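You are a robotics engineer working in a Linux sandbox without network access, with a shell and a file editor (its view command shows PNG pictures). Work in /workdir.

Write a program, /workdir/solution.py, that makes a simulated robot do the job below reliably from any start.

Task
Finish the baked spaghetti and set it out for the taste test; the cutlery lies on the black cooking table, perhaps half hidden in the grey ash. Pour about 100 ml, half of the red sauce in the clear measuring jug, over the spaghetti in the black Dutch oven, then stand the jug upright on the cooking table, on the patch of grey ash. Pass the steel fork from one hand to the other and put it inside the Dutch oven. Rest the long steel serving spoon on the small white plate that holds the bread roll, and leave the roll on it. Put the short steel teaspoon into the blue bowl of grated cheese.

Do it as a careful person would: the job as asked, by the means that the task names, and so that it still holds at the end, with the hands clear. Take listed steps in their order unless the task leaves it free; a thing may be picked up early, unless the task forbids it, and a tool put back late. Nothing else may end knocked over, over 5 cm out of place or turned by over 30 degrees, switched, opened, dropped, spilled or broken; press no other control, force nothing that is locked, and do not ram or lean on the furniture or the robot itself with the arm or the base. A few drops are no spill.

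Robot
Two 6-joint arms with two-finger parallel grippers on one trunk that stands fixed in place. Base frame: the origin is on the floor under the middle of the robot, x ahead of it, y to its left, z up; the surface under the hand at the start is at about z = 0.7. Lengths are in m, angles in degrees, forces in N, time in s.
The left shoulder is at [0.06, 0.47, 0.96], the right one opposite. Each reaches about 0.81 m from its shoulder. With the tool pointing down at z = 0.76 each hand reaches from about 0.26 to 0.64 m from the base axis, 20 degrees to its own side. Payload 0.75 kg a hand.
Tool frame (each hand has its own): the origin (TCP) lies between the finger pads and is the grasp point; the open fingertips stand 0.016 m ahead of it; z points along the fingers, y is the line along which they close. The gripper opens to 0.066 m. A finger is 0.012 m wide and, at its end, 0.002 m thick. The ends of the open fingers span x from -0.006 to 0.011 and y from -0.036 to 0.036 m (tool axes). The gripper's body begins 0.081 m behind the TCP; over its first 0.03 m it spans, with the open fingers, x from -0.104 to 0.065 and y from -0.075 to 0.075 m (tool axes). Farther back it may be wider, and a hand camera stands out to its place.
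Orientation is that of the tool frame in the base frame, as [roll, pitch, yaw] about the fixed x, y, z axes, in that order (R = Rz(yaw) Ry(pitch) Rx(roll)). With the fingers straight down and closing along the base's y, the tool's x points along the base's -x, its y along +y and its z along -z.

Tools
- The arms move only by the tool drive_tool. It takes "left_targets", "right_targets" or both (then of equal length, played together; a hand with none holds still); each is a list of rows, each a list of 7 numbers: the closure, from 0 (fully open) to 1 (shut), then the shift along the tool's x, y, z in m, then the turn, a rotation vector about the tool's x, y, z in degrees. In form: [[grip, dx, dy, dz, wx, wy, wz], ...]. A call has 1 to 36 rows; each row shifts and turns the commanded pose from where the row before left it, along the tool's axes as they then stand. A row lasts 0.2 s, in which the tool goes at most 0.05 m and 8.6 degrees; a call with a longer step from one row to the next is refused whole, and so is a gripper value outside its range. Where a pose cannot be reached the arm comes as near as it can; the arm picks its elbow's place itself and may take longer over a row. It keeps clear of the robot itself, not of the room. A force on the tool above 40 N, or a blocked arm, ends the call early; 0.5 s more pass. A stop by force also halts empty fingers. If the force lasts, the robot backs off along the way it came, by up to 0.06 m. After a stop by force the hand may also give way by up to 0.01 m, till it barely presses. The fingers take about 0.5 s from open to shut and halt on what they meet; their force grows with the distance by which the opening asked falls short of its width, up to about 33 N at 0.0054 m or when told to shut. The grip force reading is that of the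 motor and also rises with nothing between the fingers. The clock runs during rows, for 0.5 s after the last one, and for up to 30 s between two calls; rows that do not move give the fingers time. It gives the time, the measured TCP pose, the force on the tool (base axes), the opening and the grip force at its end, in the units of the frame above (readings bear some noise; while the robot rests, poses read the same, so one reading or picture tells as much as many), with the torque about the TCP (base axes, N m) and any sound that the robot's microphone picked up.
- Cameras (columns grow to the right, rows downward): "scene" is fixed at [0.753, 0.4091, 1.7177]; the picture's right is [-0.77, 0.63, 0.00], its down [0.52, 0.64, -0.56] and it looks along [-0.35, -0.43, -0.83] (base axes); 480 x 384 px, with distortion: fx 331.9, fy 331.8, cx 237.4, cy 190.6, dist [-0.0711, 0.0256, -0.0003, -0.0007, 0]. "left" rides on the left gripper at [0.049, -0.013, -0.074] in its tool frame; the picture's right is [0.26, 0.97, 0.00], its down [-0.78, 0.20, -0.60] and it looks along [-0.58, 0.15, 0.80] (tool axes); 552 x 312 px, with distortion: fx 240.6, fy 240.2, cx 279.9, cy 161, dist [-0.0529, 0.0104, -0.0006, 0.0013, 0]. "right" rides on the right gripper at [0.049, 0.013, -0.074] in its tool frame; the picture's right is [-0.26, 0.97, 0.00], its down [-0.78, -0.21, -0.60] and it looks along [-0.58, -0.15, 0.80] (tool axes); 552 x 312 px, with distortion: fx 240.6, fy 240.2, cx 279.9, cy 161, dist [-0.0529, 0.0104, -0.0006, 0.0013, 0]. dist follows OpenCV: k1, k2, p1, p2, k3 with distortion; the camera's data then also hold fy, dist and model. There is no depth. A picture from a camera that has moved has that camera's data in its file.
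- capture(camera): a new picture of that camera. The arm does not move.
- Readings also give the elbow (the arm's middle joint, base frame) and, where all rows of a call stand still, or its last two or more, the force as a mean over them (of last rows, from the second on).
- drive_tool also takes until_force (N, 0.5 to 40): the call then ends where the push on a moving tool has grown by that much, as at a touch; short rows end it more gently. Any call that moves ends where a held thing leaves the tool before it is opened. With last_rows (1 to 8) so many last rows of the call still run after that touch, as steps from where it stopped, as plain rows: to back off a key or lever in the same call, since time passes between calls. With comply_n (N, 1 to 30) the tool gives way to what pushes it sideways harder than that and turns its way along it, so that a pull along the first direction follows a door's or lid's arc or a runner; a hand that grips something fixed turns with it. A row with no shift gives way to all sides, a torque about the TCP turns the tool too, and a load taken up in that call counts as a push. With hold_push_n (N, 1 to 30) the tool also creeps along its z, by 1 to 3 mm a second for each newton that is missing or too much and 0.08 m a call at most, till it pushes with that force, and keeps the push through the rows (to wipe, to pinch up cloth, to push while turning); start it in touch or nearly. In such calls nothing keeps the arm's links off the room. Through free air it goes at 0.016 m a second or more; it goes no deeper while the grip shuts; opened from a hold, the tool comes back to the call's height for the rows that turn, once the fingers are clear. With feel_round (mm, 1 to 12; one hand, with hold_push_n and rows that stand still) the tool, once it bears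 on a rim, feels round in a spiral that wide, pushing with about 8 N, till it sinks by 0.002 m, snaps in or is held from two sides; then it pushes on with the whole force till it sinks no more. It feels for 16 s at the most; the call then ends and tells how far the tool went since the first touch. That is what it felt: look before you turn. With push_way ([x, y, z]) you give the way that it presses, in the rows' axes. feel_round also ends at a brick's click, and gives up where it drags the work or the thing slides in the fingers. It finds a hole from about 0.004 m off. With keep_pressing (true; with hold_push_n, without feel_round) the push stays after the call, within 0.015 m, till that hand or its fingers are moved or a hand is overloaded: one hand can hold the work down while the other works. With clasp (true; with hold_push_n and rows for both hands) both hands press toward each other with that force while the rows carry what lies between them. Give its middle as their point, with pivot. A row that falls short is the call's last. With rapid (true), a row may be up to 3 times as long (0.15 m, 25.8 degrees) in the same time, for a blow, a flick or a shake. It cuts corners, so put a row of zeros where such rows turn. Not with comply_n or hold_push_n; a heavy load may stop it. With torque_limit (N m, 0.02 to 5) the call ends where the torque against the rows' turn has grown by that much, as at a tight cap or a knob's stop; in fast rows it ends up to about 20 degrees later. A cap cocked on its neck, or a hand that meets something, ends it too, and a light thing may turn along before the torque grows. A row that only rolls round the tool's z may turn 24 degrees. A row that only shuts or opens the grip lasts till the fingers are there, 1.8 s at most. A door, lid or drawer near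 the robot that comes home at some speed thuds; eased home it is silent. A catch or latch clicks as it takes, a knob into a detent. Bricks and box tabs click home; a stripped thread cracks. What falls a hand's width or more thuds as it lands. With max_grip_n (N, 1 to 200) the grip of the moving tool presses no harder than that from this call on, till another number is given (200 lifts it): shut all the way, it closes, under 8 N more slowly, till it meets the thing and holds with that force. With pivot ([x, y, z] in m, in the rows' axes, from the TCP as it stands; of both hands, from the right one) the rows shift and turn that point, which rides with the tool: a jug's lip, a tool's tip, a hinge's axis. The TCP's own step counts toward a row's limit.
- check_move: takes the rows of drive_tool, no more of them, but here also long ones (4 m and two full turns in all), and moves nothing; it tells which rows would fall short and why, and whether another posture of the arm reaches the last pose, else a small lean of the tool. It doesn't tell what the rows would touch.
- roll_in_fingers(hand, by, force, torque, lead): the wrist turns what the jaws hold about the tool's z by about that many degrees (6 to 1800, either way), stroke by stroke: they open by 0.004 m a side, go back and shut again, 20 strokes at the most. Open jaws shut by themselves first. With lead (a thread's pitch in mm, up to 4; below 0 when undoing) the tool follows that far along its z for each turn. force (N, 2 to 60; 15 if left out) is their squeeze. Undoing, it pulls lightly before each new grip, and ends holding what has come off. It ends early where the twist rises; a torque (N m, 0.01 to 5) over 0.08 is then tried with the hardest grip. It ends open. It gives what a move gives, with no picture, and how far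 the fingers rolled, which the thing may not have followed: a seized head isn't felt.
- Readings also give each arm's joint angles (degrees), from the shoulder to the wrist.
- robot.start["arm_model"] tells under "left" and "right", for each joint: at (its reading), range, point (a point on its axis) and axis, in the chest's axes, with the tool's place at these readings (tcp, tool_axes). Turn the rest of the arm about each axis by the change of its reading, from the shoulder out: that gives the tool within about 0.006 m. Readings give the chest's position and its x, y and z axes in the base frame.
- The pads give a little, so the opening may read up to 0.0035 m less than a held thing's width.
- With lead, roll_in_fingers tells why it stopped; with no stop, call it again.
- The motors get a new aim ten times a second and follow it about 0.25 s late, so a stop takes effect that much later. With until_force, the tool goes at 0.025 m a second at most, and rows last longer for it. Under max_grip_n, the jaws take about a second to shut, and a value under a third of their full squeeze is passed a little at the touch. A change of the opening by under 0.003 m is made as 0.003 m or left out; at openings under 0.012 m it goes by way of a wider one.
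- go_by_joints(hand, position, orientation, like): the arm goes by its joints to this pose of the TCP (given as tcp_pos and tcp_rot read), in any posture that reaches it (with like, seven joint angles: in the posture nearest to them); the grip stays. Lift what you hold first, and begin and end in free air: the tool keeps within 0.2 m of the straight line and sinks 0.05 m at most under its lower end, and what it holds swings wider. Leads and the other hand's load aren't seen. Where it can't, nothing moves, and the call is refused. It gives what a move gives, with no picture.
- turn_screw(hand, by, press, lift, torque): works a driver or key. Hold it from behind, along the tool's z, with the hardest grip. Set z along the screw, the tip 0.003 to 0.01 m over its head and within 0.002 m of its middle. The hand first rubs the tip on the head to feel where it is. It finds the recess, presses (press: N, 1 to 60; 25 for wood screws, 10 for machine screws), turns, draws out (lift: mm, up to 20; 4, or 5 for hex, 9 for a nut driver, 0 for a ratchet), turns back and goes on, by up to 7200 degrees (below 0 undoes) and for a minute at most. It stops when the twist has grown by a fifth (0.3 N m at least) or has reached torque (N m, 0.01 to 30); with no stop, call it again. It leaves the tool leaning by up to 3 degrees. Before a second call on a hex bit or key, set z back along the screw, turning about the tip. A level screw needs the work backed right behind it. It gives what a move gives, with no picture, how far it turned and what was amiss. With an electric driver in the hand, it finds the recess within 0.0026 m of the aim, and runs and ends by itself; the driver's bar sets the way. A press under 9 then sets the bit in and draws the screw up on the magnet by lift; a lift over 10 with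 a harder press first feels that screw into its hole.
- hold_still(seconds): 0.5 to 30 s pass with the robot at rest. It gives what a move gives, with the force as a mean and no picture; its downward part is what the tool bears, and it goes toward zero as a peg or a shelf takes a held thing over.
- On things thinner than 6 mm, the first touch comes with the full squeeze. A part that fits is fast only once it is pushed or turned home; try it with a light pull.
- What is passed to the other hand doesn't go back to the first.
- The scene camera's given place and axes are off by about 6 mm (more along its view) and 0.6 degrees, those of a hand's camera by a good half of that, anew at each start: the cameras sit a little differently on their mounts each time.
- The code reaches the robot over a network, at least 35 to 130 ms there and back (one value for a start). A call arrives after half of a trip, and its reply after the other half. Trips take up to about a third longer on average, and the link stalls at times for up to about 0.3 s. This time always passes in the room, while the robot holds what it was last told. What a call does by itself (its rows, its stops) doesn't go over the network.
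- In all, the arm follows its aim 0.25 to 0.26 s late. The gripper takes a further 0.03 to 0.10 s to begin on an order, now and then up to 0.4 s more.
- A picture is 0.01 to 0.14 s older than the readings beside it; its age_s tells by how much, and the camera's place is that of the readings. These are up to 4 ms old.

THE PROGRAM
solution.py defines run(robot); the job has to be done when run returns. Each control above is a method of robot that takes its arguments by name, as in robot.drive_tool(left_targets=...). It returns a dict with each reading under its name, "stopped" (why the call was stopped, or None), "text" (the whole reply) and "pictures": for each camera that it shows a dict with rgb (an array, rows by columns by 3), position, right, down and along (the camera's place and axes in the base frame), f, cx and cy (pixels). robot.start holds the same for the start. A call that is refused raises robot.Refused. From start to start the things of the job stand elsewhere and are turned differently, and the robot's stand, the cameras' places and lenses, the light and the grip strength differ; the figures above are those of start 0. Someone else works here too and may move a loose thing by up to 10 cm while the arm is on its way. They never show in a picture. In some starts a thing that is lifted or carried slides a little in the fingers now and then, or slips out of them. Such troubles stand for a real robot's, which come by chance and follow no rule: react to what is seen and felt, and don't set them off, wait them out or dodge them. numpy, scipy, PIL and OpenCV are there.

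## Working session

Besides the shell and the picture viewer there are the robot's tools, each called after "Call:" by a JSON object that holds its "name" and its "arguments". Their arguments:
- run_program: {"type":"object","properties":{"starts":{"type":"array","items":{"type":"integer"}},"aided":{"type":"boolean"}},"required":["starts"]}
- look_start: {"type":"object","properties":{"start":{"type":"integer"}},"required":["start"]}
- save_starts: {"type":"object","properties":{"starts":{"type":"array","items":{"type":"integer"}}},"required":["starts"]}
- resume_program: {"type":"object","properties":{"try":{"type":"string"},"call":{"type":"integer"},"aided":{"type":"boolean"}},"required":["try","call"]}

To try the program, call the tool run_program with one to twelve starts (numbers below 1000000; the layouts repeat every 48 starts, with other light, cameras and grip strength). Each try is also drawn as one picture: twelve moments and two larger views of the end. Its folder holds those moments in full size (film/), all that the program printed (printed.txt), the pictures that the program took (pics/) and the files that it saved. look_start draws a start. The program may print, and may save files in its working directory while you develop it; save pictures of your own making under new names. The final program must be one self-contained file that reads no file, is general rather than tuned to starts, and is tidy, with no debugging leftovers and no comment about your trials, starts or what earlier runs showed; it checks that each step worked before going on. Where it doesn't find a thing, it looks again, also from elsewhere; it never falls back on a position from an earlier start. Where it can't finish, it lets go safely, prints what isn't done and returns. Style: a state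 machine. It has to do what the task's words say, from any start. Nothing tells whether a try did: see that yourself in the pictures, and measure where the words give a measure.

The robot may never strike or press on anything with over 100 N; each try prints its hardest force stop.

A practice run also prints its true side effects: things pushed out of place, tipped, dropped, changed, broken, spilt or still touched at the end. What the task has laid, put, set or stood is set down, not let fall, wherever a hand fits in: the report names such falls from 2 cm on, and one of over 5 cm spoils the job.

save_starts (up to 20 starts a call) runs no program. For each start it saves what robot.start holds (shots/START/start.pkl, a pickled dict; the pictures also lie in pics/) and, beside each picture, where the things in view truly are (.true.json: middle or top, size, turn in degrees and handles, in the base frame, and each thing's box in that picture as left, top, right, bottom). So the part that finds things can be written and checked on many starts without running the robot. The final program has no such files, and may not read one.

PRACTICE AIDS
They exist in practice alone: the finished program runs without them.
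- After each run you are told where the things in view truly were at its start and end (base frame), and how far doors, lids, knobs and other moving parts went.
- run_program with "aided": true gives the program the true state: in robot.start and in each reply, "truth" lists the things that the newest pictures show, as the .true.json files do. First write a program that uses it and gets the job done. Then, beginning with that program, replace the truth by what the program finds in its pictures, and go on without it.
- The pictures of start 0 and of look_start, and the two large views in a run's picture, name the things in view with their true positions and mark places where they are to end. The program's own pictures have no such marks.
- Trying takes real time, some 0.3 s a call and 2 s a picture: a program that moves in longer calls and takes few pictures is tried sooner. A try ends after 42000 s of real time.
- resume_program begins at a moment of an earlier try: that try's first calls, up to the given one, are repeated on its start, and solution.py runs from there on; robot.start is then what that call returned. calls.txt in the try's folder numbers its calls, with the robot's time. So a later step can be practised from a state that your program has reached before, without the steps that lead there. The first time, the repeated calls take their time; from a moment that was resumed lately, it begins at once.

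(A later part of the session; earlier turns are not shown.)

```bash
cd /workdir; cat src/head.py src/a_geometry.py src/b_views.py src/c_arm.py
```

```text
import contextlib
import copy
import enum
from collections import Counter, namedtuple

import cv2
import numpy as np
from scipy import linalg, ndimage, optimize
from scipy.spatial import cKDTree
from scipy.spatial.distance import cdist
from scipy.spatial.transform import Rotation


# ------------------------------------------------------------------ geometry

UP = np.array([0.0, 0.0, 1.0])
TABLE_Z, TABLE_DEPTH, ASH_TOP = 0.70, 0.39, 0.008


def unit(v):
    v = np.asarray(v, float)
    return v / np.maximum(np.linalg.norm(v, axis=-1, keepdims=True), 1e-12)


def wrap(degrees):
    return (np.asarray(degrees) + 180.0) % 360.0 - 180.0


def heading(degrees):
    """Level unit vectors with the given bearings."""
    a = np.radians(degrees)
    return np.stack([np.cos(a), np.sin(a), np.zeros_like(a)], -1)


def bearing(v):
    v = np.asarray(v)
    return np.degrees(np.arctan2(v[..., 1], v[..., 0]))


def shift(x, y=None, z=None):
    """Translations as 4 x 4 poses, from vectors or from their three parts."""
    p = np.asarray(x, float) if y is None else np.stack(np.broadcast_arrays(x, y, z), -1)
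    T = np.tile(np.eye(4), p.shape[:-1] + (1, 1))
    T[..., :3, 3] = p
    return T


def turn(axis, degrees):
    """Rotations about the x, y or z axis as 4 x 4 poses."""
    a = np.radians(np.asarray(degrees, float))
    i, j = {"x": (1, 2), "y": (2, 0), "z": (0, 1)}[axis]
    T = np.tile(np.eye(4), a.shape + (1, 1))
    T[..., i, i] = T[..., j, j] = np.cos(a)
    T[..., j, i] = np.sin(a)
    T[..., i, j] = -np.sin(a)
    return T


def make_pose(R, p):
    T = shift(p)
    T[..., :3, :3] = R
    return T


def inverse(T):
    R = np.swapaxes(T[..., :3, :3], -1, -2)
    return make_pose(R, -(R @ T[..., :3, 3:])[..., 0])


def carry(T, points):
    """Points (n x 3) taken through one pose or many."""
    return np.asarray(points) @ np.swapaxes(T[..., :3, :3], -1, -2) + T[..., None, :3, 3]


def nudged(T, change):
    """Poses shifted by change[:3] and turned about their origins by change[3:] (radians), in base axes."""
    change = np.asarray(change)
    R = Rotation.from_rotvec(change[..., 3:].reshape(-1, 3)).as_matrix().reshape(change.shape[:-1] + (3, 3))
    return make_pose(R @ T[..., :3, :3], T[..., :3, 3] + change[..., :3])


def difference(A, B):
    """The change for which nudged(A, change) is B."""
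    R = B[..., :3, :3] @ np.swapaxes(A[..., :3, :3], -1, -2)
    spin = Rotation.from_matrix(R.reshape(-1, 3, 3)).as_rotvec().reshape(R.shape[:-1])
    return np.concatenate([B[..., :3, 3] - A[..., :3, 3], spin], -1)


def apart(A, B):
    """Distance (m) and angle (degrees) between poses."""
    change = difference(A, B)
    return np.linalg.norm(change[..., :3], axis=-1), np.degrees(np.linalg.norm(change[..., 3:], axis=-1))


def line(A, B):
    """Closely spaced poses along the straight way from A to B."""
    distance, angle = apart(A, B)
    count = int(max(distance / 0.008, angle / 2.5)) + 2
    return nudged(A, np.linspace(0, 1, count)[:, None] * difference(A, B))


def through(*poses):
    return np.concatenate([line(A, B) for A, B in zip(poses, poses[1:])])


def raised(T, height):
    return shift(0, 0, height) @ T


def withdrawn(T, distance):
    return T @ shift(0, 0, -distance)


def combinations(*values):
    """All combinations of the values, as one flat array for each argument."""
    return [v.ravel() for v in np.meshgrid(*values, indexing="ij")]


def cheapest(costs, count):
    """The numbers of at most so many of the least finite costs."""
    return np.argsort(costs, kind="stable")[:min(np.isfinite(costs).sum(), count)]
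# ------------------------------------------------------------------ pictures

# Ranges of log(red / green), log(green / blue), their difference and the brightness.
COLOURS = {
    "sauce": [(0.38, 3.0), (-0.2, 1.5), (0.18, 3.0), (0.15, 1.0)],
    "bread": [(0.16, 0.7), (0.14, 0.9), (-0.4, 0.16), (0.25, 1.0)],
    "blue": [(-1.0, -0.10), (-0.35, 0.25), (-1.0, -0.12), (0.05, 1.0)],
    "cheese": [(-0.1, 0.25), (0.08, 0.5), (-0.4, 0.0), (0.15, 0.55)],
    "pale": [(-0.12, 0.25), (-0.15, 0.3), (-0.25, 0.15), (0.30, 1.0)],
    "slate": [(-0.4, -0.02), (-0.35, 0.15), (-0.25, 0.15), (0.05, 0.45)],
    "black": [(-0.5, 0.7), (-0.5, 0.5), (-0.3, 0.5), (-1.0, 0.19)],
}


class View:
    """A picture with its camera. `tool` is the read pose of the hand that carries the camera."""

    def __init__(self, picture, arm=None):
        self.rgb = np.asarray(picture["rgb"])
        self.height, self.width = self.rgb.shape[:2]
        self.K = np.array([[picture["f"], 0, picture["cx"]],
                           [0, picture.get("fy", picture["f"]), picture["cy"]], [0, 0, 1.0]])
        self.dist = np.array(picture.get("dist", np.zeros(5)), float)
        u, _, vt = np.linalg.svd(np.array([picture["right"], picture["down"], picture["along"]]).T)
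        camera = make_pose(u @ vt, picture["position"])
        self.arm = arm
        self.tool = arm.read.copy() if arm else camera
        self.open_view = arm.open_view() if arm else np.ones(self.rgb.shape[:2], np.float32)
        self.uncluttered = self.open_view
        self.basis = arm.error_basis(self.tool) if arm else None
        self.place(self.basis @ arm.error_weights if arm else np.zeros(6))
        self.located = False
        self.colours, self.fields = {}, {}

    def place(self, error):
        """Takes the camera's carrier to be off its reading by `error`."""
        self.error = error
        self.true_tool = nudged(self.tool, error)
        self.pose = self.true_tool @ self.arm.mount if self.arm else self.true_tool
        self.eye = self.pose[:3, 3]

    def local(self, points):
        return (np.asarray(points) - self.eye) @ self.pose[:3, :3]

    def project(self, points):
        return self.to_pixels(self.local(points))

    def to_pixels(self, p):
        depth = np.maximum(p[..., 2], 1e-4)
        x, y = np.clip(p[..., 0] / depth, -3, 3), np.clip(p[..., 1] / depth, -3, 3)
        k1, k2, p1, p2, _ = self.dist
        r2 = x * x + y * y
        radial = 1 + k1 * r2 + k2 * r2 * r2
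        u = x * radial + 2 * p1 * x * y + p2 * (r2 + 2 * x * x)
        v = y * radial + p1 * (r2 + 2 * y * y) + 2 * p2 * x * y
        return np.stack([self.K[0, 0] * u + self.K[0, 2], self.K[1, 1] * v + self.K[1, 2]], -1)

    def slopes(self, pixels):
        pixels = np.asarray(pixels, float).reshape(-1, 1, 2)
        return cv2.undistortPoints(pixels, self.K, self.dist).reshape(-1, 2)

    def rays(self, pixels):
        s = self.slopes(pixels)
        return unit(np.c_[s, np.ones(len(s))] @ self.pose[:3, :3].T)

    def on_level(self, pixels, z):
        rays = self.rays(pixels)
        return self.eye + rays * ((z - self.eye[2]) / np.minimum(rays[:, 2], -1e-3))[:, None]

    def sample(self, image, points):
        """Values of an image of this view at the given points in space; 0 outside the picture."""
        return pick(image, self.project(points))

    def colour(self, name):
        """How well each pixel fits a colour, from -1 to 1; 0 where the view is hidden."""
        if name not in self.colours:
            rgb = cv2.GaussianBlur(self.rgb.astype(np.float32), (0, 0), 0.7) + 6
            warm, yellow = np.log(rgb[..., 0] / rgb[..., 1]), np.log(rgb[..., 1] / rgb[..., 2])
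            values = np.stack([warm, yellow, warm - yellow, rgb.max(-1) / 400], -1)
            low, high = np.array(COLOURS[name], np.float32).T
            inside = np.minimum(values - low, high - values).min(-1)
            self.colours[name] = np.clip(inside / 0.04, -1, 1)
        return self.colours[name] * self.uncluttered

    def edges(self, blur):
        if blur not in self.fields:
            self.fields[blur] = edge_field(self.rgb, self.uncluttered, blur)
        return self.fields[blur]

    def past(self, clouds):
        """Where the camera sees past the convex hulls of clouds of points, which are given in its own frame."""
        mask = np.ones(self.rgb.shape[:2], np.uint8)
        for cloud in clouds:
            cloud = cloud[cloud[:, 2] > 0.015]
            if len(cloud):
                cv2.fillConvexPoly(mask, cv2.convexHull(self.to_pixels(cloud).astype(np.int32)), 0)
        return mask

    def whole(self):
        """This view with all that the camera's own hand does not hide."""
        other = copy.copy(self)
        other.uncluttered, other.fields = self.open_view, {}
        return other

    def where(self, test):
        """The mask of the pixels that pass a test, which is given every other one of them."""
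        pixels = np.stack(np.meshgrid(np.arange(0, self.width, 2), np.arange(0, self.height, 2)), -1) + 0.5
        passed = test(pixels).reshape(pixels.shape[:2]).astype(np.uint8)
        return cv2.resize(passed, (self.width, self.height), interpolation=cv2.INTER_NEAREST)

    def downward(self):
        """This view less what it sees at a grazing angle."""
        other, steep = self.without([]), self.where(lambda pixels: self.rays(pixels)[:, 2] < -0.45)
        other.open_view, other.uncluttered = self.open_view * steep, self.uncluttered * steep
        return other

    def without(self, clouds, table=None):
        """This view less the known things (clouds of points) and all that is not within the table's border."""
        def on_table(pixels):
            x, y, _ = carry(inverse(table), self.on_level(pixels, TABLE_Z)).T
            return (x > 0.006) & (x < TABLE_DEPTH - 0.008) & (y < -0.006)

        mask = self.past(map(self.local, clouds))
        if table is not None:
            mask &= self.where(on_table)
        other = copy.copy(self)
        other.uncluttered = self.uncluttered * cv2.erode(mask, np.ones((5, 5)))
        other.colours, other.fields = {}, {}
        return other


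def edge_field(rgb, usable, blur):
    """The direction of the edge at each pixel as (cos 2a, sin 2a), shortened where the edge is faint."""
    image = np.sqrt(rgb.astype(np.float32) + 8)
    dx, dy = (cv2.Scharr(image, -1, *order, scale=1 / 32) for order in ((1, 0), (0, 1)))
    mean = np.full((1, 3), 1 / 3, np.float32)
    xx, yy, xy = (cv2.transform(a * b, mean) for a, b in ((dx, dx), (dy, dy), (dx, dy)))
    strength = (xx + yy + 0.006) ** 0.75
    field = np.dstack([(yy - xx) / strength * usable, -2 * xy / strength * usable])
    return cv2.GaussianBlur(field, (0, 0), blur)


def doubled(directions):
    """Plane directions as (cos 2a, sin 2a)."""
    x, y = directions[..., 0], directions[..., 1]
    return np.stack([x * x - y * y, 2 * x * y], -1) / (x * x + y * y + 1e-12)[..., None]


def pick(image, pixels):
    """Interpolated values of an image at pixels (... x 2); 0 outside the picture."""
    shape = pixels.shape[:-1]
    count = int(np.prod(shape))
    flat = np.zeros((-(-max(count, 1) // 1024) * 1024, 2), np.float32)
    flat[:count] = pixels.reshape(-1, 2)
    values = cv2.remap(image, flat.reshape(-1, 1024, 2), None, cv2.INTER_LINEAR)
    return values.reshape((-1,) + image.shape[2:])[:count].reshape(shape + image.shape[2:])


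def level_grid(low, high, step, z):
    """Points of a level grid; rows run along x and columns along y."""
    x, y = np.meshgrid(np.arange(low[0], high[0], step), np.arange(low[1], high[1], step), indexing="ij")
    return np.stack([x, y, np.full_like(x, z)], -1)


class TableMap:
    """Landmarks on the table top, by which the true poses of the hands are found.

    The joint readings are some degrees off. Each picture is matched to the landmarks, and a
    bundle adjustment then fits the landmarks, the pictures' poses and each arm's error model.
    """

    LOW, HIGH = (0.17, -0.25), (0.72, 0.50)
    LEVEL, LEVEL_SPREAD, ASH_DEPTH = TABLE_Z + 0.003, 0.004, 0.0062
    SPREAD = np.r_[[0.0015] * 3, [np.radians(0.4)] * 3]
    FOUNDING_VIEWS, LATER_VIEWS = 8, 6

    def __init__(self, arms):
        self.arms = arms
        self.sift = cv2.SIFT_create(contrastThreshold=0.012)
        self.views = []
        self.points = np.zeros((0, 3))
        self.looks = np.zeros((0, 128), np.float32)
        self.heights = np.zeros(0)
        self.sightings = []

    def features(self, view):
        """Places, looks and likely heights of the marks that a picture shows on the table."""
        def shown(grid, pixels):
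            return (pick(view.uncluttered, pixels) > 0.99) & (unit(view.eye - grid)[..., 2] > 0.35)

        step, coarse = 0.001, level_grid(self.LOW, self.HIGH, 0.01, self.LEVEL)
        reached = np.vstack([coarse[shown(coarse, view.project(coarse))], view.eye])
        low, high = np.clip([reached.min(0)[:2] - 0.02, reached.max(0)[:2] + 0.02], self.LOW, self.HIGH)
        grid = level_grid(low, high + 0.01, step, self.LEVEL)
        pixels = np.stack([view.project(row) for row in grid]).astype(np.float32)
        grain = max(view.eye[2] - self.LEVEL, 0.05) / view.K[0, 0]
        grey = cv2.GaussianBlur(cv2.cvtColor(view.rgb, cv2.COLOR_RGB2GRAY), (0, 0), 0.4 * step / grain)
        usable = shown(grid, pixels)
        keys, looks = self.sift.detectAndCompute(pick(grey, pixels), cv2.erode(usable.astype(np.uint8), np.ones((7, 7))))
        if looks is None:
            return np.zeros((0, 3)), np.zeros((0, 128), np.float32), np.zeros(0)
        cells = np.array([key.pt[::-1] for key in keys])
        rounded, first = np.unique(np.round(cells).astype(int), axis=0, return_index=True)
        points = np.c_[low + cells[first] * step, np.full(len(first), self.LEVEL)]
        ash, seen = (cv2.blur(layer.astype(np.float32), (45, 45))[tuple(rounded.T)]
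                     for layer in (usable & (pick(view.colour("pale"), pixels) > 0), usable))
        return points, looks[first], TABLE_Z + self.ASH_DEPTH * (ash / seen) ** 3

    def likest(self, points, looks):
        """For each feature the likest landmark near it, or -1 if one at another place is almost as like."""
        gaps = (looks ** 2).sum(1)[:, None] + (self.looks ** 2).sum(1) - 2 * looks @ self.looks.T
        gaps[cdist(points[:, :2], self.points[:, :2]) > 0.09] = np.inf
        best, least = gaps.argmin(1), gaps.min(1)
        gaps[cdist(self.points[best, :2], self.points[:, :2]) < 0.004] = np.inf
        return np.where(least < np.minimum(0.68 * gaps.min(1), 300 ** 2), best, -1)

    def match(self, points, looks):
        """Pairs (feature, landmark) that look alike and agree on one plane."""
        if len(points) < 12 or len(self.points) < 12:
            return np.zeros((2, 0), int)
        best = np.concatenate([self.likest(points[k:k + 100], looks[k:k + 100]) for k in range(0, len(points), 100)])
        ours = np.flatnonzero(best >= 0)
        if len(ours) < 12:
            return np.zeros((2, 0), int)
        _, agree = cv2.findHomography(points[ours, :2], self.points[best[ours], :2], cv2.RANSAC, 0.003, maxIters=5000)
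        ours = ours[agree[:, 0] > 0] if agree is not None else ours[:0]
        return np.array([ours, best[ours]])

    def add(self, view):
        """Finds the true pose of a view, if it shows enough of the landmarks. The first views found the map."""
< truncated lines 352-418 >
...views, change.reshape(count, 6)):
                view.place(difference(view.tool, nudged(view.true_tool, step)))

        for view, (own, slopes) in zip(views, self.sightings):
            alone = ~np.isin(own, used)
            rays = np.c_[slopes[alone], np.ones(alone.sum())] @ view.pose[:3, :3].T
            self.points[own[alone]] = view.eye + rays * ((self.LEVEL - view.eye[2]) / rays[:, 2:])
        for arm in self.arms:
            own = [view for view in views if view.arm is arm]
            if own:
                weights = [1 / self.SPREAD] * (len(own) - 1) + [2.5 / self.SPREAD]
                basis = np.vstack([view.basis * weight[:, None] for view, weight in zip(own, weights)])
                errors = np.concatenate([view.error * weight for view, weight in zip(own, weights)])
                arm.error_weights = np.linalg.solve(basis.T @ basis + np.eye(basis.shape[1]), basis.T @ errors)

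    def prior(self):
        """Inverse covariance of all views' pose errors; views of one arm share its error model."""
        size = 6 * len(self.views)
        spread = np.zeros((size, size))
        for i, a in enumerate(self.views):
            for j, b in enumerate(self.views):
                block = spread[6 * i:6 * i + 6, 6 * j:6 * j + 6]
                if a.arm is b.arm:
                    block += a.basis @ b.basis.T
                if i == j:
                    block += np.diag(self.SPREAD ** 2)
        return np.linalg.inv(spread)


# ------------------------------------------------------------------ arms

class Setback(Exception):
    """A step did not go as planned. `thing` is a thing that is no longer where it was taken to be,
    and `blocked` an arm that has met something unforeseen."""

    def __init__(self, message, thing=None, blocked=None):
        super().__init__(message)
        self.thing, self.blocked = thing, blocked


FULL_OPENING, EMPTY_OPENING = 0.066, 0.0004
TIP, CAMERA = 0.016, (0.047, 0.0, -0.096)
# Cross sections of a finger: tool z, least and greatest tool x, inner and outer face beyond half the opening.
FINGER = np.array([[TIP, -0.002, 0.007, 0.0, 0.004], [-0.030, -0.0183, 0.018, 0.0043, 0.024],
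                   [-0.050, -0.025, 0.026, 0.006, 0.038], [-0.081, -0.020, 0.024, 0.006, 0.036]])
PAD = 0.0025
# The gripper's body, cameras and wrist as balls: tool x, y, z and radius.
PALM = np.array([[x, y, -0.099, 0.019] for x in (-0.01, 0.01) for y in np.linspace(-0.058, 0.058, 7)]
                + [[-0.080, 0, -0.108, 0.031], [-0.045, 0, -0.110, 0.022]]
                + [[CAMERA[0], y, CAMERA[2], 0.019] for y in (-0.012, 0.012)] + [[0, 0, z, 0.038] for z in (-0.135, -0.165, -0.195)])


def finger_section(z):
    return [np.interp(-z, -FINGER[:, 0], FINGER[:, k]) for k in range(1, 5)]


def hand_balls(opening):
    balls = []
    for z in (0.013, 0.007, 0.0, -0.008, -0.018, -0.030, -0.045, -0.062):
        low, high, inner, outer = finger_section(z)
        radius = max((outer - inner) / 2, 0.003)
        balls += [[x, side * (opening + inner + outer) / 2, z, radius]
                  for x in (low + radius * 0.8, high - radius * 0.8) for side in (-1, 1)]
    return np.vstack([balls, PALM])


class Arm:
    """One arm. Poses given to it are true poses of the TCP; it converts them to its own readings."""

    ELBOW = np.array([0.06, 0.0, 0.3])
    FOREARM, HAND = 0.3, 0.1997
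    LOWEST = np.array([-170, -95, 30, -160, 14, -169.0])
    HIGHEST = np.array([170, 67, 168, 160, 118, 169.0])
    SAG = np.array([0, 0.9, 0.25, 0, 0, 0])
    FRICTION = np.array([0.18, 0.8, 0.45, 0.25, 0.25, 0.25])

    def __init__(self, robot, name):
        self.robot, self.name = robot, name
        start = robot.start
        self.shoulder = np.array(start["arm_model"][name]["point"][1]) + start["chest position"]
        self.note(start)
        self.command = self.read.copy()
        self.asked_opening = FULL_OPENING
        self.lag = np.c_[self.SAG, self.FRICTION]
        self.lag_spread = np.eye(2) * (0.3 * self.FRICTION[:, None, None]) ** 2
        self.error_weights = np.zeros(self.error_basis(self.read).shape[-1])
        self.held = self.grips = None
        self.mask_margin = 21
        self.camera = View(start["pictures"][name])
        self.mount = inverse(self.read) @ self.camera.pose

    def note(self, reply):
        R = Rotation.from_euler("xyz", reply[self.name + "_tcp_rot"], degrees=True).as_matrix()
        self.read = make_pose(R, reply[self.name + "_tcp_pos"])
        self.opening = reply[self.name + "_gripper_width"]
        self.reply = reply

    # kinematics

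    def frames(self, q):
        """The frames of the six joints and of the TCP."""
        q = np.moveaxis(np.asarray(q), -1, 0)
        waist = shift(self.shoulder) @ turn("z", q[0])
        upper = waist @ turn("y", q[1])
        fore = upper @ shift(self.ELBOW) @ turn("y", q[2])
        roll = fore @ shift(0, 0, self.FOREARM) @ turn("z", q[3])
        wrist = roll @ turn("y", q[4])
        hand = wrist @ turn("z", q[5])
        return waist, upper, fore, roll, wrist, hand, hand @ shift(0, 0, self.HAND)

    def forward(self, q):
        return self.frames(q)[-1]

    def joints(self, T):
        """Joint angles with the elbow up and the wrist bent down; the arm is stretched where T is too far."""
        wrist = T[..., :3, 3] - self.HAND * T[..., :3, 2] - self.shoulder
        upper, offset = np.linalg.norm(self.ELBOW), np.degrees(np.arctan2(self.ELBOW[0], self.ELBOW[2]))
        span = np.linalg.norm(wrist, axis=-1)

        def arccos(x):
            return np.degrees(np.arccos(np.clip(x, -1, 1)))

        waist = bearing(wrist)
        elbow = arccos((span ** 2 - upper ** 2 - self.FOREARM ** 2) / (2 * upper * self.FOREARM)) + offset
        lift = arccos(wrist[..., 2] / span) - arccos((span ** 2 + upper ** 2 - self.FOREARM ** 2) / (2 * upper * span)) - offset
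        M = turn("y", -lift - elbow) @ turn("z", -waist) @ T
        twist = np.degrees(np.arctan2(M[..., 2, 1], -M[..., 2, 0]))
        return np.stack([waist, lift, elbow, bearing(M[..., :3, 2]), arccos(M[..., 2, 2]), twist], -1)

    def leeway(self, q):
        """Degrees left to the nearest joint limit."""
        return np.minimum(q - self.LOWEST, self.HIGHEST - q).min(-1)

    def reach(self, T):
        """The leeway of the joints at true poses."""
        leeway = self.leeway(self.joints(T))
        close = np.abs(leeway) < 20
        leeway[close] = self.leeway(self.joints(self.as_read(T[close])))
        return leeway

    def error_basis(self, T):
        """The ways in which the true pose may differ from a read one, each scaled to its usual size:
        joint offsets, sag of the joints, a misplaced base and a misplaced camera."""
        frames = self.frames(self.joints(T))
        tcp = T[..., :3, 3]
        columns = []

        def swing(axis, pivot, degrees):
            axis = np.broadcast_to(axis, tcp.shape) * np.radians(degrees)
            columns.append(np.concatenate([np.cross(axis, tcp - pivot), axis], -1))

        def slide(axis, metres):
            columns.append(np.concatenate([np.broadcast_to(axis, tcp.shape) * metres, 0 * tcp], -1))

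        weight_at = tcp - 0.1 * T[..., :3, 2]
        for frame, along, offset, sag in zip(frames, (2, 1, 1, 2, 1, 2), (1.5, 1.5, 1.5, 3, 2, 2.5), (0, 1, 2, 8, 8, 0)):
            axis, pivot = frame[..., :3, along], frame[..., :3, 3]
            swing(axis, pivot, offset)
            if sag:
                swing(axis, pivot, sag * (np.cross(weight_at - pivot, -UP) * axis).sum(-1, keepdims=True))
        for k in range(3):
            slide(np.eye(3)[k], 0.007)
            swing(np.eye(3)[k], self.shoulder, 1.2)
            slide(T[..., :3, k], 0.004)
            swing(T[..., :3, k], tcp, 1.0)
        return np.stack(columns, -1)

    def as_true(self, T):
        return nudged(T, self.error_basis(T) @ self.error_weights)

    def as_read(self, T):
        read = T
        for _ in range(2):
            read = nudged(T, -self.error_basis(read) @ self.error_weights)
        return read

    @property
    def pose(self):
        return self.as_true(self.read)

    @property
    def load(self):
        """Points on the held thing, in the tool frame."""
        return carry(inverse(self.held.grip), self.held.shape.rough) if self.held else None

    def balls(self, T, opening=None, load=None):
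        """Centres and radii of balls that cover the arm, the hand and a load (points in the tool frame)."""
        hand = hand_balls(max(self.opening, self.asked_opening) if opening is None else opening)
        if load is not None:
            hand = np.vstack([hand, np.c_[load, np.full(len(load), 0.002)]])
        frames = self.frames(self.joints(T))
        elbow, wrist = frames[2][..., None, :3, 3], frames[3][..., None, :3, 3]
        forearm = elbow + np.linspace(0, 0.87, 8)[:, None] * (wrist - elbow)
        return np.concatenate([carry(T, hand[:, :3]), forearm], -2), np.r_[hand[:, 3], [0.034] * 8]

    def open_view(self):
        """Where the hand's camera sees past the fingers and the cutlery in them (1) and where not (0)."""
        clouds = hulls(self.held, inverse(self.held.grip)) if self.held and self.held.name in CUTLERY else []
        sections = [(z, *finger_section(z)) for z in np.linspace(TIP, -0.064, 17)]
        for side in (-1, 1):
            slices = [[[x, side * (self.opening / 2 + y), z] for x in (low, high) for y in (inner, outer)]
                      for z, low, high, inner, outer in sections]
            clouds += [near + far for near, far in zip(slices, slices[1:])]
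        mask = self.camera.past(carry(inverse(self.mount), cloud) for cloud in clouds)
        return cv2.erode(mask, np.ones((self.mask_margin,) * 2)).astype(np.float32)

    def remount(self, offset):
        """Corrects the camera's place, given by how much the fingers seem to be off theirs."""
        self.mount = shift(-offset) @ self.mount
        self.mask_margin = 7

    # motion

    def take_command(self):
        """Makes the pose at which the arm stands its commanded pose."""
        pose = self.forward(self.joints(self.read) - self.lag[:, 0])
        angles = Rotation.from_matrix(pose[:3, :3]).as_euler("xyz", degrees=True)
        try:
            self.note(self.robot.go_by_joints(hand=self.name, position=pose[:3, 3].tolist(), orientation=angles.tolist(),
                                              like=self.reply[self.name + "_joint angles"]))
            self.command = pose
        except self.robot.Refused:
            self.command = self.read.copy()

    def send(self, commands):
        """Drives through commanded poses, one to a row."""
        for first in range(0, len(commands), 36):
            poses = np.concatenate([[self.command], commands[first:first + 36]])
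            steps = inverse(poses[:-1]) @ poses[1:]
            turns = Rotation.from_matrix(steps[:, :3, :3]).as_rotvec(degrees=True)
            rows = np.c_[np.full(len(steps), 1 - self.asked_opening / FULL_OPENING), steps[:, :3, 3], turns]
            reply = self.robot.drive_tool(**{self.name + "_targets": rows.tolist()})
            self.note(reply)
            self.command = poses[-1]
            stopped, short = reply["stopped"], "out of reach" in reply["text"]
            if stopped or short:
                self.take_command()
            self.check_hold()
            if stopped:
                raise Setback(f"the {self.name} arm was {stopped}", blocked=self)
            if short:
                raise Setback(f"the {self.name} arm fell short")

    def follow(self, path, pace=1.0, free=True):
        """Moves along true poses at a share of full pace, with a lead against the joints' sag and friction.
        Free moves, which touch nothing, serve to learn both."""
        now = self.joints(self.read)
        q = self.joints(self.as_read(path))
        if self.leeway(q[1:]).min() < min(self.leeway(now), 0) - 4:
            raise Setback(f"the {self.name} arm cannot reach there")
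        q += np.linspace(1, 0, len(q))[:, None] ** 4 * wrap(now - q[0])
        poses = self.forward(q)
        distance, angle = apart(poses[:-1], poses[1:])
        effort = np.maximum(np.maximum(distance / 0.04, angle / 7.2), np.abs(np.diff(q, axis=0)).max(1) / 11.0)
        effort = np.r_[0, np.cumsum(effort / pace + 1e-9)]
        count = int(np.ceil(effort[-1])) + 2
        speed = np.minimum(np.minimum(np.arange(count) + 1, count - np.arange(count)), 3)
        times = np.cumsum(speed) / speed.sum() * effort[-1]
        q = np.stack([np.interp(times, effort, q[:, k]) for k in range(6)], -1)

        sag, friction = self.lag.T
        lead = np.clip((self.joints(self.command) - now + sag) / friction, -1, 1)
        commands, last = [self.command], now
        for row in q:
            lead, last = np.clip(lead + (row - last) / 0.06, -1, 1), row
            aim = self.forward(row - sag + lead * friction)
            distance, angle = apart(commands[-1], aim)
            parts = int(max(distance / 0.046, angle / 8.0)) + 1
            commands += list(nudged(commands[-1], np.outer(np.arange(1, parts + 1) / parts, difference(commands[-1], aim))))
        self.send(np.array(commands[1:]))
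        if free:
            self.learn_lag(self.joints(self.read) - q[-1], lead, np.abs(q[-1] - now)[1:].max())

    def learn_lag(self, miss, lead, travel):
        """One step of a Kalman filter for each joint's sag and friction; both change with the posture."""
        drift = self.FRICTION * (0.08 + 0.008 * min(travel, 40))
        spread = self.lag_spread + np.eye(2) * drift[:, None, None] ** 2
        effect = np.c_[np.ones(6), -lead]
        shared = (spread @ effect[..., None])[..., 0]
        noise = 0.08 ** 2 + ((1 - np.abs(lead)) * self.FRICTION) ** 2
        gain = shared / ((effect * shared).sum(1) + noise)[:, None]
        self.lag += gain * np.clip(miss, -1.5, 1.5)[:, None]
        self.lag[:, 1] = np.clip(self.lag[:, 1], 0.2 * self.FRICTION, 3 * self.FRICTION)
        self.lag_spread = spread - gain[:, :, None] * shared[:, None]

    def settle(self, goal, within):
        """Corrects the pose until the TCP is near the goal."""
        for _ in range(4):
            distance, angle = apart(self.pose, goal)
            if distance < within and angle < within * 700:
                break
            self.follow(line(self.pose, goal), 0.3)

    def set_opening(self, opening):
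        self.asked_opening = opening
        self.send(self.command[None])

    def wait(self, seconds):
        self.note(self.robot.hold_still(seconds=seconds))

    def check_hold(self):
        """Checks by the fingers' opening that what the hand holds is still between them."""
        thing = self.held
        if thing and self.opening < EMPTY_OPENING:
            thing.pose = self.pose @ inverse(thing.grip)
            self.held = thing.grip = None
            raise Setback(f"the {thing.name} has slipped out of the {self.name} hand", thing)
```

```bash
cd /workdir; cat src/d_things.py src/e_room.py
```

```text
# ------------------------------------------------------------------ things

PORTION = 100.0
JUG_FOOT, SAUCE_BOTTOM, SAUCE_FLARE = 0.049, 0.0048, 0.052


def sauce_radius(z):
    return JUG_FOOT + SAUCE_FLARE * z


def resampled(curve, step):
    """Evenly spaced points along a polyline, and its directions there."""
    curve = np.asarray(curve, float)
    along = np.r_[0, np.cumsum(np.linalg.norm(np.diff(curve, axis=0), axis=1))]
    marks = np.linspace(0, along[-1], max(int(along[-1] / step), 1) + 1)
    ends = np.stack([np.interp(marks, along, part) for part in curve.T], -1)
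    return (ends[1:] + ends[:-1]) / 2, unit(np.diff(ends, axis=0))


def ring(radius, z, count=72):
    return heading(np.linspace(0, 360, count + 1)) * np.reshape(radius, (-1, 1)) + UP * z


def turned_surface(profile, step=0.007):
    """Points on the surface that a profile of (radius, height) sweeps round the z axis."""
    samples = np.vstack([profile[:1], resampled(profile, step)[0], profile[-1:]])
    return np.vstack([ring(r, z, int(2 * np.pi * r / step) + 1) for r, z in samples])


def thinned(points, spacing):
    """Some of the points, the outermost first, such that none is farther than `spacing` from them."""
    kept, gaps = [], np.linalg.norm(points - points.mean(0), axis=1) + 1
    while gaps.max() > spacing:
        kept.append(points[gaps.argmax()])
        gaps = np.minimum(gaps, np.linalg.norm(points - kept[-1], axis=1))
    return np.array(kept)


class Shape:
    """A thing's form in its own frame, whose origin is on the table under it.

    `curves` show as edges in pictures, `patches` are points of known colour and `surface` serves to
    keep clear of the thing. `usual` is the evidence that pictures give of it. A round thing has a `radius`;
    one whose turn can be seen has a `lever`.
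    """

    def __init__(self, curves, surface, usual, patches=(), radius=0.0, lever=0.0, step=0.006):
        parts = [resampled(curve, step) for curve in curves]
        self.outline, self.tangents = (np.vstack(part) for part in zip(*parts))
        self.surface, self.usual, self.patches, self.radius, self.lever = surface, usual, patches, radius, lever
        self.rough = thinned(surface, 3 * step)
        self.height = surface[:, 2].max()


class Cutlery(Shape):
    """A piece of cutlery, from its stations (x towards the head, half width, height of its edge)."""

    def __init__(self, stations, usual, extra=()):
        self.stations = np.array(stations)
        sides = [self.stations * [1, side, 1] for side in (1, -1)]
        edge = np.vstack([resampled(self.stations, 0.005)[0], self.stations[[0, -1]]])
        surface = np.vstack([edge * [1, share, 1] for share in (-1, 0, 1)])
        super().__init__(sides + list(extra), surface, usual, lever=self.stations[-1, 0], step=0.004)

    def at(self, x):
        """The point of the middle line at x."""
        return np.stack([x, np.zeros_like(x), np.interp(x, self.stations[:, 0], self.stations[:, 2])], -1)


def spoon_bowl(first, last, half_width, low, high):
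    a = np.radians(np.linspace(12, 180, 12))
    share = (1 - np.cos(a)) / 2
    return np.c_[first + (last - first) * share, half_width * np.sin(a) * (1 + 0.1 * np.cos(a)), low + (high - low) * share].tolist()


def jug_shape(volume):
    """The jug with so many ml of sauce, its handle along x."""
    level = SAUCE_BOTTOM + volume * 1e-6 / (np.pi * sauce_radius(0.015) ** 2)
    rim = ring(0.0595 + 0.012 * np.exp(-((np.linspace(0, 360, 145) - 180) / 17) ** 2), 0.145, 144)
    bar = np.array([[0.060, 0, 0.134], [0.085, 0, 0.134], [0.096, 0, 0.128], [0.099, 0, 0.115], [0.099, 0, 0.040]])
    sides = [bar + [0, y, 0] for y in (-0.01, 0.01)]
    surface = np.vstack([turned_surface([(JUG_FOOT, 0), (0.060, 0.145)]), rim] + [resampled(side, 0.005)[0] for side in sides])
    patches = [("sauce", np.vstack([ring(0.02, level, 6), ring(0.04, level, 12)]), 1.0)]
    return Shape([rim, ring(sauce_radius(level), level)] + sides, surface, 0.63, patches, radius=0.06, lever=0.1, step=0.005)


def table_shape():
    """The left end of the table, from its near left corner."""
    def border(inset):
        return np.array([[inset, -0.42, 0], [inset, -inset, 0], [TABLE_DEPTH - 0.03, -inset, 0]])

    patches = [("slate", resampled(border(inset), 0.02)[0], weight) for inset, weight in ((0.018, 1.0), (-0.012, -1.0))]
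    return Shape([border(0.0), border(0.005)], border(0.0), 0.85, patches, lever=0.4, step=0.015)


def finger_shape():
    """The edges of the open fingers that a hand's camera sees, in the tool frame."""
    edges = np.array([[[0.007, 0.004, TIP], [0.0153, 0.0164, -0.02]], [[0.007, 0, TIP], [-0.0021, 0, TIP]],
                      [[-0.0021, 0, TIP], [-0.0183, 0.0043, -0.03]]]) + [0, FULL_OPENING / 2, 0]
    edges = np.vstack([edges, edges * [1, -1, 1]])
    return Shape(edges, edges.reshape(-1, 3), 0.8, step=0.0012)


SHAPES = {
    "fingers": finger_shape(),
    "table": table_shape(),
    "jug": jug_shape(2 * PORTION),
    "oven": Shape([ring(0.161, 0.153), ring(0.143, 0.09)],
                  turned_surface([(0.15, 0), (0.165, 0.11), (0.192, 0.135), (0.165, 0.155), (0.146, 0.155), (0.14, 0.115),
                                  (0.115, 0.115), (0.10, 0.088), (0.0, 0.098)], 0.009), 0.7,
                  [("pale", np.vstack([ring(0.06, 0.09, 8), ring(0.13, 0.09, 24)]), 2.0), ("pale", ring(0.153, 0.15, 24), -2.0)],
                  0.163, step=0.012),
    "plate": Shape([ring(0.080, 0.019)], turned_surface([(0.045, 0.009), (0.080, 0.019)], 0.005), 1.5,
                   [("bread", ring(0.015, 0.04, 8), 0.6), ("pale", ring(0.068, 0.017, 16), 1.0), ("pale", ring(0.092, 0.02, 16), -0.5)], 0.08),
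    "roll": Shape([ring(0.044, 0.024)], turned_surface([(0.037, 0.012), (0.039, 0.022), (0.035, 0.034), (0.024, 0.046), (0.0, 0.053)], 0.005), 0.7,
                  [("bread", ring(0.034, 0.03, 16), 1.5), ("bread", ring(0.056, 0.035, 16), -1.5)], 0.045),
    "bowl": Shape([ring(0.0525, 0.055)], turned_surface([(0.035, 0.0), (0.046, 0.025), (0.0525, 0.056), (0.042, 0.033), (0.0, 0.033)], 0.005), 0.8,
                  [("blue", ring(0.047, 0.05, 16), 1.0), ("cheese", ring(0.015, 0.025, 8), 0.7)], 0.0525),
    "serving spoon": Cutlery([[-0.134, 0.002, 0.002], [-0.128, 0.009, 0.002], [-0.08, 0.0078, 0.004], [-0.03, 0.006, 0.011],
                              [0.015, 0.0037, 0.017], [0.044, 0.004, 0.018]] + spoon_bowl(0.052, 0.134, 0.0288, 0.016, 0.018), 0.8),
    "fork": Cutlery([[-0.0975, 0.002, 0.002], [-0.093, 0.0052, 0.002], [-0.04, 0.0045, 0.0065], [0.002, 0.0027, 0.011],
                     [0.014, 0.003, 0.012], [0.035, 0.0104, 0.008], [0.048, 0.0125, 0.006], [0.07, 0.012, 0.009],
                     [0.0975, 0.0105, 0.019]], 0.7,
                    [[[0.05, y, 0.006], [0.07, y, 0.009], [0.0975, y, 0.019]] for y in (-0.0065, 0, 0.0065)]),
    "teaspoon": Cutlery([[-0.07, 0.001, 0.001], [-0.066, 0.0045, 0.001], [-0.045, 0.0038, 0.003], [0.005, 0.0019, 0.0105],
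                         [0.021, 0.0022, 0.0125]] + spoon_bowl(0.026, 0.069, 0.0145, 0.011, 0.011), 0.6),
}
CUTLERY = ("fork", "serving spoon", "teaspoon")
FORK_HANDLE = Cutlery([[-0.0975, 0.002, 0.002], [-0.093, 0.0052, 0.002], [-0.045, 0.0046, 0.006]], 0.7)
FORK_TINES = Shape([[[0.05, side * y, 0.006], [0.066, side * y, 0.008], [0.08, side * y, 0.012]]
                    for y in (0.0015, 0.005, 0.008, 0.012) for side in (-1, 1)], SHAPES["fork"].surface, 1.0, step=0.003)
FORK_ON_ITS_FACE = turn("x", 180) @ shift(0, 0, -0.0125)


class Thing:
    """A thing of the job. `pose` is None until it is found; while it is held, `grip` is the tool's pose in its frame.
    `misses` counts the grasps that failed in a row, and `absences` the searches.
    It is `done` once it has been put at its place, and `checked` once it has been seen there."""

    def __init__(self, name):
        self.name, self.shape = name, SHAPES[name]
        self.pose = self.grip = self.last_seen = None
        self.strength, self.misses, self.absences = 1.0, 0, 0
        self.done = self.checked = False

    @property
    def centre(self):
        return self.pose[:3, 3]

    @property
    def standing(self):
        """Whether it rests at a known place."""
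        return self.pose is not None and self.grip is None

    @property
    def lost(self):
        return self.absences > 1

    def points(self):
        return carry(self.pose, self.shape.surface)

    def forget(self):
        self.last_seen, self.pose, self.done = self.centre, None, False

    @contextlib.contextmanager
    def supposed_at(self, pose):
        """Lets a plan take the thing to be somewhere else, or nowhere."""
        real = self.pose
        self.pose = pose
        try:
            yield
        finally:
            self.pose = real


def lying(x, y, yaw):
    """Poses of things that stand or lie on the table."""
    return shift(x, y, TABLE_Z) @ turn("z", yaw)


class Grips:
    """Ways to take a thing: poses of the tool in its frame, their costs, the fingers' opening on the way in
    and on the way out, and the least and the greatest opening while they hold it."""

    def __init__(self, poses, costs, opening, release, widths):
        self.poses, self.costs = poses, costs + np.zeros(len(poses))
        self.opening, self.release, self.widths = opening, release, widths

    def priced(self, costs):
        """Those of the grips that have a finite cost."""
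        return Grips(self.poses[np.isfinite(costs)], costs[np.isfinite(costs)], self.opening, self.release, self.widths)


def edge_grips(name, places, leans=(-35, -18, 0, 18, 35)):
    """From above on the edges of a handle, leaning along it, the fingertips clear of the table.
    The first of the places is the best; farther from its point of balance a piece may swing in the fingers."""
    x, lean, flip = combinations(places, leans, (0, 180))
    spots, angle = SHAPES[name].at(x), np.radians(np.abs(lean))
    depth = np.minimum((spots[:, 2] - 0.002 - 0.005 * np.sin(angle)) / np.cos(angle), 0.009)
    poses = shift(spots) @ turn("y", 180 + lean) @ turn("z", flip) @ shift(-PAD, 0, depth - TIP)
    return Grips(poses, np.abs(x - places[0]) / 0.02 + (lean / 35) ** 2 + (0.009 - depth) / 0.004, 0.028, 0.018, (EMPTY_OPENING, 0.016))


def back_grips():
    """From the back on the edges of the fork's handle, to take it from the other hand."""
    x, lean, flip = combinations((-0.042, -0.052, -0.062), (-25, -6, 15), (0, 180))
    poses = shift(SHAPES["fork"].at(x)) @ turn("y", lean) @ turn("z", flip) @ shift(-PAD, 0, 0.012 - TIP)
    return Grips(poses, np.abs(x + 0.042) / 0.02 + ((lean + 6) / 25) ** 2, 0.044, 0.022, (0.003, 0.016))


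def wall_grips():
    """On the jug's wall, away from the handle and the spout."""
    side, angle, flip = combinations((-1, 1), np.arange(35, 146, 15), (-90, 90))
    poses = turn("z", side * angle) @ shift(0.0585, 0, 0.145) @ turn("y", 5) @ turn("x", 180) @ turn("z", flip) @ shift(-PAD, 0, 0.022)
    return Grips(poses, 0.0, 0.036, 0.020, (0.001, 0.007))


# For pouring, one finger lies on the handle's bar and the other inside the wall, so that the jug cannot swing.
POURING_GRIPS = Grips(shift(0.0775, 0, 0.108) @ turn("x", 180) @ turn("z", [-90, 90]) @ shift(-PAD, 0, 0),
                      [0.0, 1.0], FULL_OPENING, 0.064, (0.042, 0.054))
PASSING_GRIPS = back_grips()
GRIPS = {
    "jug": wall_grips(),
    "serving spoon": edge_grips("serving spoon", (0.026, 0.036, 0.012, 0.0)),
    "fork": edge_grips("fork", (0.004, -0.008, -0.02), (-18, 0, 18, 35)),
    "teaspoon": edge_grips("teaspoon", (0.006, -0.004, -0.014)),
}


def fork_in_oven():
    """Across the middle of the food: on its face, as the second hand holds it, or else on its back."""
    yaw, along = combinations(np.arange(0, 360, 20), (0.0, 0.012))
    places = turn("z", yaw) @ shift(along, 0, 0.098)
    return np.concatenate([places @ turn("y", 4) @ FORK_ON_ITS_FACE, places[along == 0]])


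def spoon_on_plate():
    """On a chord of the plate, its narrow neck beside the roll; from there it is slid farther in."""
    yaw, side = combinations(np.arange(0, 360, 15), (-1, 1))
    return turn("z", yaw) @ shift(-0.020, side * 0.057, 0.014) @ turn("y", -3)


def teaspoon_in_bowl():
    """Head down on the cheese, its handle over the rim."""
    yaw, pitch = combinations(np.arange(0, 360, 15), (24, 30))
    return turn("z", yaw) @ shift(0.006, 0, 0.031) @ turn("y", pitch) @ shift(-0.047, 0, 0)


# What each piece of cutlery goes to, and its possible poses in that thing's frame.
HOMES = {"fork": ("oven", fork_in_oven()), "serving spoon": ("plate", spoon_on_plate()), "teaspoon": ("bowl", teaspoon_in_bowl())}
# ------------------------------------------------------------------ the room

class Room:
    """What is known of the surroundings, and the ways through them."""

    PLATFORM_EDGE, PLATFORM_TOP = 0.18, 0.835
    RAILING_TOP = 1.13
    # Things are sought in this order, since a small outline also fits a part of a larger one.
    NAMES = ("oven", "plate", "roll", "bowl", "jug", "serving spoon", "fork", "teaspoon")
    OVER_ALL, OVER_TABLE = 0.87, 0.725
    DIRECTIONS = unit([d for d in np.ndindex(3, 3, 3) if d != (1, 1, 1)] - np.ones(3))

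    def __init__(self, arms):
        self.left, self.right = self.arms = arms
        self.things = {name: Thing(name) for name in self.NAMES}
        self.table = Thing("table")
        self.margin = 0.006

    @property
    def floor(self):
        """The height under which a hand does not go to look; it is over all things while a tall one is not found."""
        return self.OVER_ALL if any(self.things[name].pose is None for name in ("oven", "jug")) else self.OVER_TABLE

    @property
    def wall(self):
        """Where the wind shield and the railing stand behind the table."""
        return self.table.centre[0] + TABLE_DEPTH if self.table.standing else 0.59

    @property
    def worktop(self):
        """Two opposite corners of the table top to the left of the oven."""
        (x, y, _), oven = self.table.centre, self.things["oven"]
        return (x, oven.centre[1] + oven.shape.radius), (x + TABLE_DEPTH, y)

    def obstacles(self, ignore=(), arm=None):
        """A search tree of points on the things, and on an arm."""
        clouds = [thing.points() for thing in self.things.values() if thing.standing and thing not in ignore]
        if arm:
            centres, radii = arm.balls(arm.pose, load=arm.load)
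            clouds.append((centres[:, None] + radii[:, None, None] * self.DIRECTIONS).reshape(-1, 3))
        return cKDTree(np.vstack(clouds + [[[9.0, 9.0, 9.0]]]), 32, compact_nodes=False, balanced_tree=False)

    def other(self, arm):
        return self.left if arm is self.right else self.right

    def gaps(self, tree, centres, radii, floor=0.0):
        """The free space round balls."""
        x, z = centres[..., 0], centres[..., 2]
        gap = np.minimum(tree.query(centres, distance_upper_bound=0.08)[0], 0.08)
        gap = np.minimum(gap, np.maximum(self.wall - x, z - self.RAILING_TOP))
        gap = np.minimum(gap, np.hypot(np.maximum(x - self.PLATFORM_EDGE, 0), np.maximum(z - self.PLATFORM_TOP, 0)))
        return np.minimum(gap, z - floor) - radii

    def free_space(self, arm, poses, tree, opening=None, load=None, floor=0.0):
        """The least free space round an arm at each of the poses, that between its camera and its forearm included."""
        centres, radii = arm.balls(poses, opening, load)
        fold = np.linalg.norm(centres[:, -8:] - carry(poses, [CAMERA]), axis=-1).min(-1)
        return np.minimum(3 * (fold - 0.069), self.gaps(tree, centres, radii, floor).min(-1))

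    def clearance(self, arm, poses, tree, opening=None, load=None, floor=0.0):
        """Like the free space, but also -1 where the arm cannot take the pose."""
        result = np.where(arm.reach(poses) > 0, 0.0, -1.0)
        result[result == 0] = self.free_space(arm, poses[result == 0], tree, opening, load, floor)
        return result

    def cramped(self, arm):
        """Whether a hand is close to the table, a thing or the other arm."""
        return self.free_space(arm, arm.pose[None], self.obstacles(arm=self.other(arm)), floor=TABLE_Z)[0] < 0.02

    def beside(self, arm):
        """The things, still to be dealt with, that an arm or its load is close to."""
        centres, radii = arm.balls(arm.pose, load=arm.load)
        return [thing for thing in self.things.values()
                if thing.standing and not thing.done and (cdist(thing.points(), centres) - radii).min() < 0.015]

    def difficulty(self, arm, poses, opening, ignore, strictness=1.0):
        """The cost of taking or leaving something at each of the poses; infinite where the hand does not fit in."""
        margin = self.margin * strictness
        ways = np.stack([poses, withdrawn(poses, 0.035), withdrawn(poses, 0.075), raised(poses, 0.07)])
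        leeway, tree = arm.reach(ways).min(0), self.obstacles(ignore)
        gap = np.where(leeway > 330 * margin, 1.0, -1.0)
        for way in ways:
            gap[gap > margin] = np.minimum(gap[gap > margin], self.free_space(arm, way[gap > margin], tree, opening))
        return np.where(gap > margin, np.maximum(0.022 - gap, 0) / 0.006 + np.maximum(12 - leeway, 0) / 5, np.inf)

    def risk(self, arm, path, tree, least=-1.0):
        """The cost of a path: its length, and more where it comes near things or sweeps along low.
        It is infinite if the arm cannot follow the path or has less room than `least`."""
        gaps, leeway = self.free_space(arm, path, tree, load=arm.load, floor=TABLE_Z), arm.reach(path)
        if gaps.min() < least or leeway.min() < min(leeway[0], 0) - 1 or np.abs(np.diff(arm.joints(path), axis=0)).max() > 25:
            return np.inf
        centres = arm.balls(path, load=arm.load)[0]
        steps = np.diff(centres, axis=0)
        sweep = (np.linalg.norm(steps[..., :2], axis=-1) * (centres[1:, :, 2] < self.OVER_ALL)).max(1)
        return np.linalg.norm(steps, axis=-1).max(1) @ (1 + (np.maximum(0.04 - gaps[1:], 0) / 0.005) ** 2) + 8 * sweep.sum()

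    def way_up(self, arm, pose, height, tree):
        """The safest pose at a height to which the arm can rise straight from a pose."""
        rise = max(height - pose[2, 3], 0)
        aims = shift(np.vstack([np.zeros(3), 0.3 * rise * heading(np.arange(0, 360, 60))]) + rise * UP) @ pose
        return min(aims, key=lambda aim: self.risk(arm, line(pose, aim), tree)) if rise else pose

    def route(self, arm, goal):
        """The safest of several paths to a pose, or None if none is free."""
        start, tree = arm.pose, self.obstacles(arm=self.other(arm))
        first, last = self.free_space(arm, np.array([start, goal]), tree, load=arm.load, floor=TABLE_Z)
        least = min(first, max(last, 0), 0.017) - 0.012
        best, cost = None, np.inf
        for height in min(start[2, 3], goal[2, 3]) + np.array([0, 0.05, 0.10, 0.15, 0.21, 0.28]):
            A, B = (self.way_up(arm, pose, height, tree) for pose in (start, goal))
            paths = [np.concatenate([line(start, A), middle, line(B, goal)]) for middle in self.ways(arm, A, B)]
            risks = [self.risk(arm, path, tree, least) for path in paths]
            if min(risks) < cost:
                best, cost = paths[np.argmin(risks)], min(risks)
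            elif best is not None and height > self.OVER_ALL:
                break
        return best

    @staticmethod
    def ways(arm, A, B):
        """Ways from A to B. They keep an upright hand upright."""
        a, b = arm.joints(A), arm.joints(B)
        share = np.linspace(0, 1, int(np.abs(b - a).max() / 1.5) + 2)[:, None]
        for bulge in (0, 12, 25):
            yield arm.forward(a + share * (b - a) + np.sin(np.pi * share) * [0, -bulge, 0.6 * bulge, 0, 0.4 * bulge, 0])
        yield line(A, B)

    def outlooks(self, arm, points, distance, slants, earlier=()):
        """Poses from which the arm's camera sees most of the points, best first.
        Directions from which earlier views have seen a point count for less; a full hand looks past what it holds."""
        points = np.asarray(points)
        aims = turn("y", [-28, 28]) @ turn("x", -14) if arm.held else turn("x", [-6, -22])
        slant, side, aim, roll = combinations(slants, np.arange(0, 360, 30), (0, 1), np.arange(0, 360, 20))
        cameras = (shift(points.mean(0)) @ turn("z", side) @ turn("y", 180 - slant) @ shift(0, 0, -distance)
                   @ turn("z", roll) @ aims[aim])
        poses = cameras @ inverse(arm.mount)
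        usable = self.clearance(arm, poses, self.obstacles(arm=self.other(arm)), load=arm.load, floor=self.floor) > 0.025
        usable &= arm.leeway(arm.joints(poses)) > 8
        poses, cameras = poses[usable], cameras[usable]
        if not len(poses):
            return poses
        eyes = cameras[:, None, :3, 3]
        gain = pick(arm.open_view(), arm.camera.to_pixels(carry(inverse(cameras), points)))
        gain *= self.unhidden(eyes, points)
        for view in earlier:
            alike = np.exp(-(np.linalg.norm(unit(eyes - points) - unit(view.eye - points), axis=-1) / 0.5) ** 2)
            gain *= 1 - view.sample(view.open_view, points) * (0.3 + 0.6 * alike)
        travel = np.abs(arm.joints(poses) - arm.joints(arm.read)).max(1)
        return poses[np.argsort(-gain.sum(1) * (1 - travel / 1200))]

    def unhidden(self, eyes, points):
        """Whether the lines from the eyes to the points pass by the platform and the tall things."""
        rise = eyes - points
        spots = points + rise * ((self.PLATFORM_TOP - points[:, 2]) / rise[..., 2])[..., None]
        free = (spots[..., 0] > self.PLATFORM_EDGE) | (points[:, 2] > self.PLATFORM_TOP)
        for thing in self.things.values():
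            if not (thing.standing and thing.shape.radius):
                continue
            centre, top = thing.pose[:3, 3], thing.pose[2, 3] + thing.shape.height
            outside = np.linalg.norm((points - centre)[:, :2], axis=-1) > thing.shape.radius + 0.05 * (thing.name == "jug")
            for share in (0.5, 1.0):
                spots = points + rise * (share * np.maximum(top - points[:, 2], 0) / rise[..., 2])[..., None]
                free &= ~outside | (np.linalg.norm((spots - centre)[..., :2], axis=-1) > thing.shape.radius)
        return free
```

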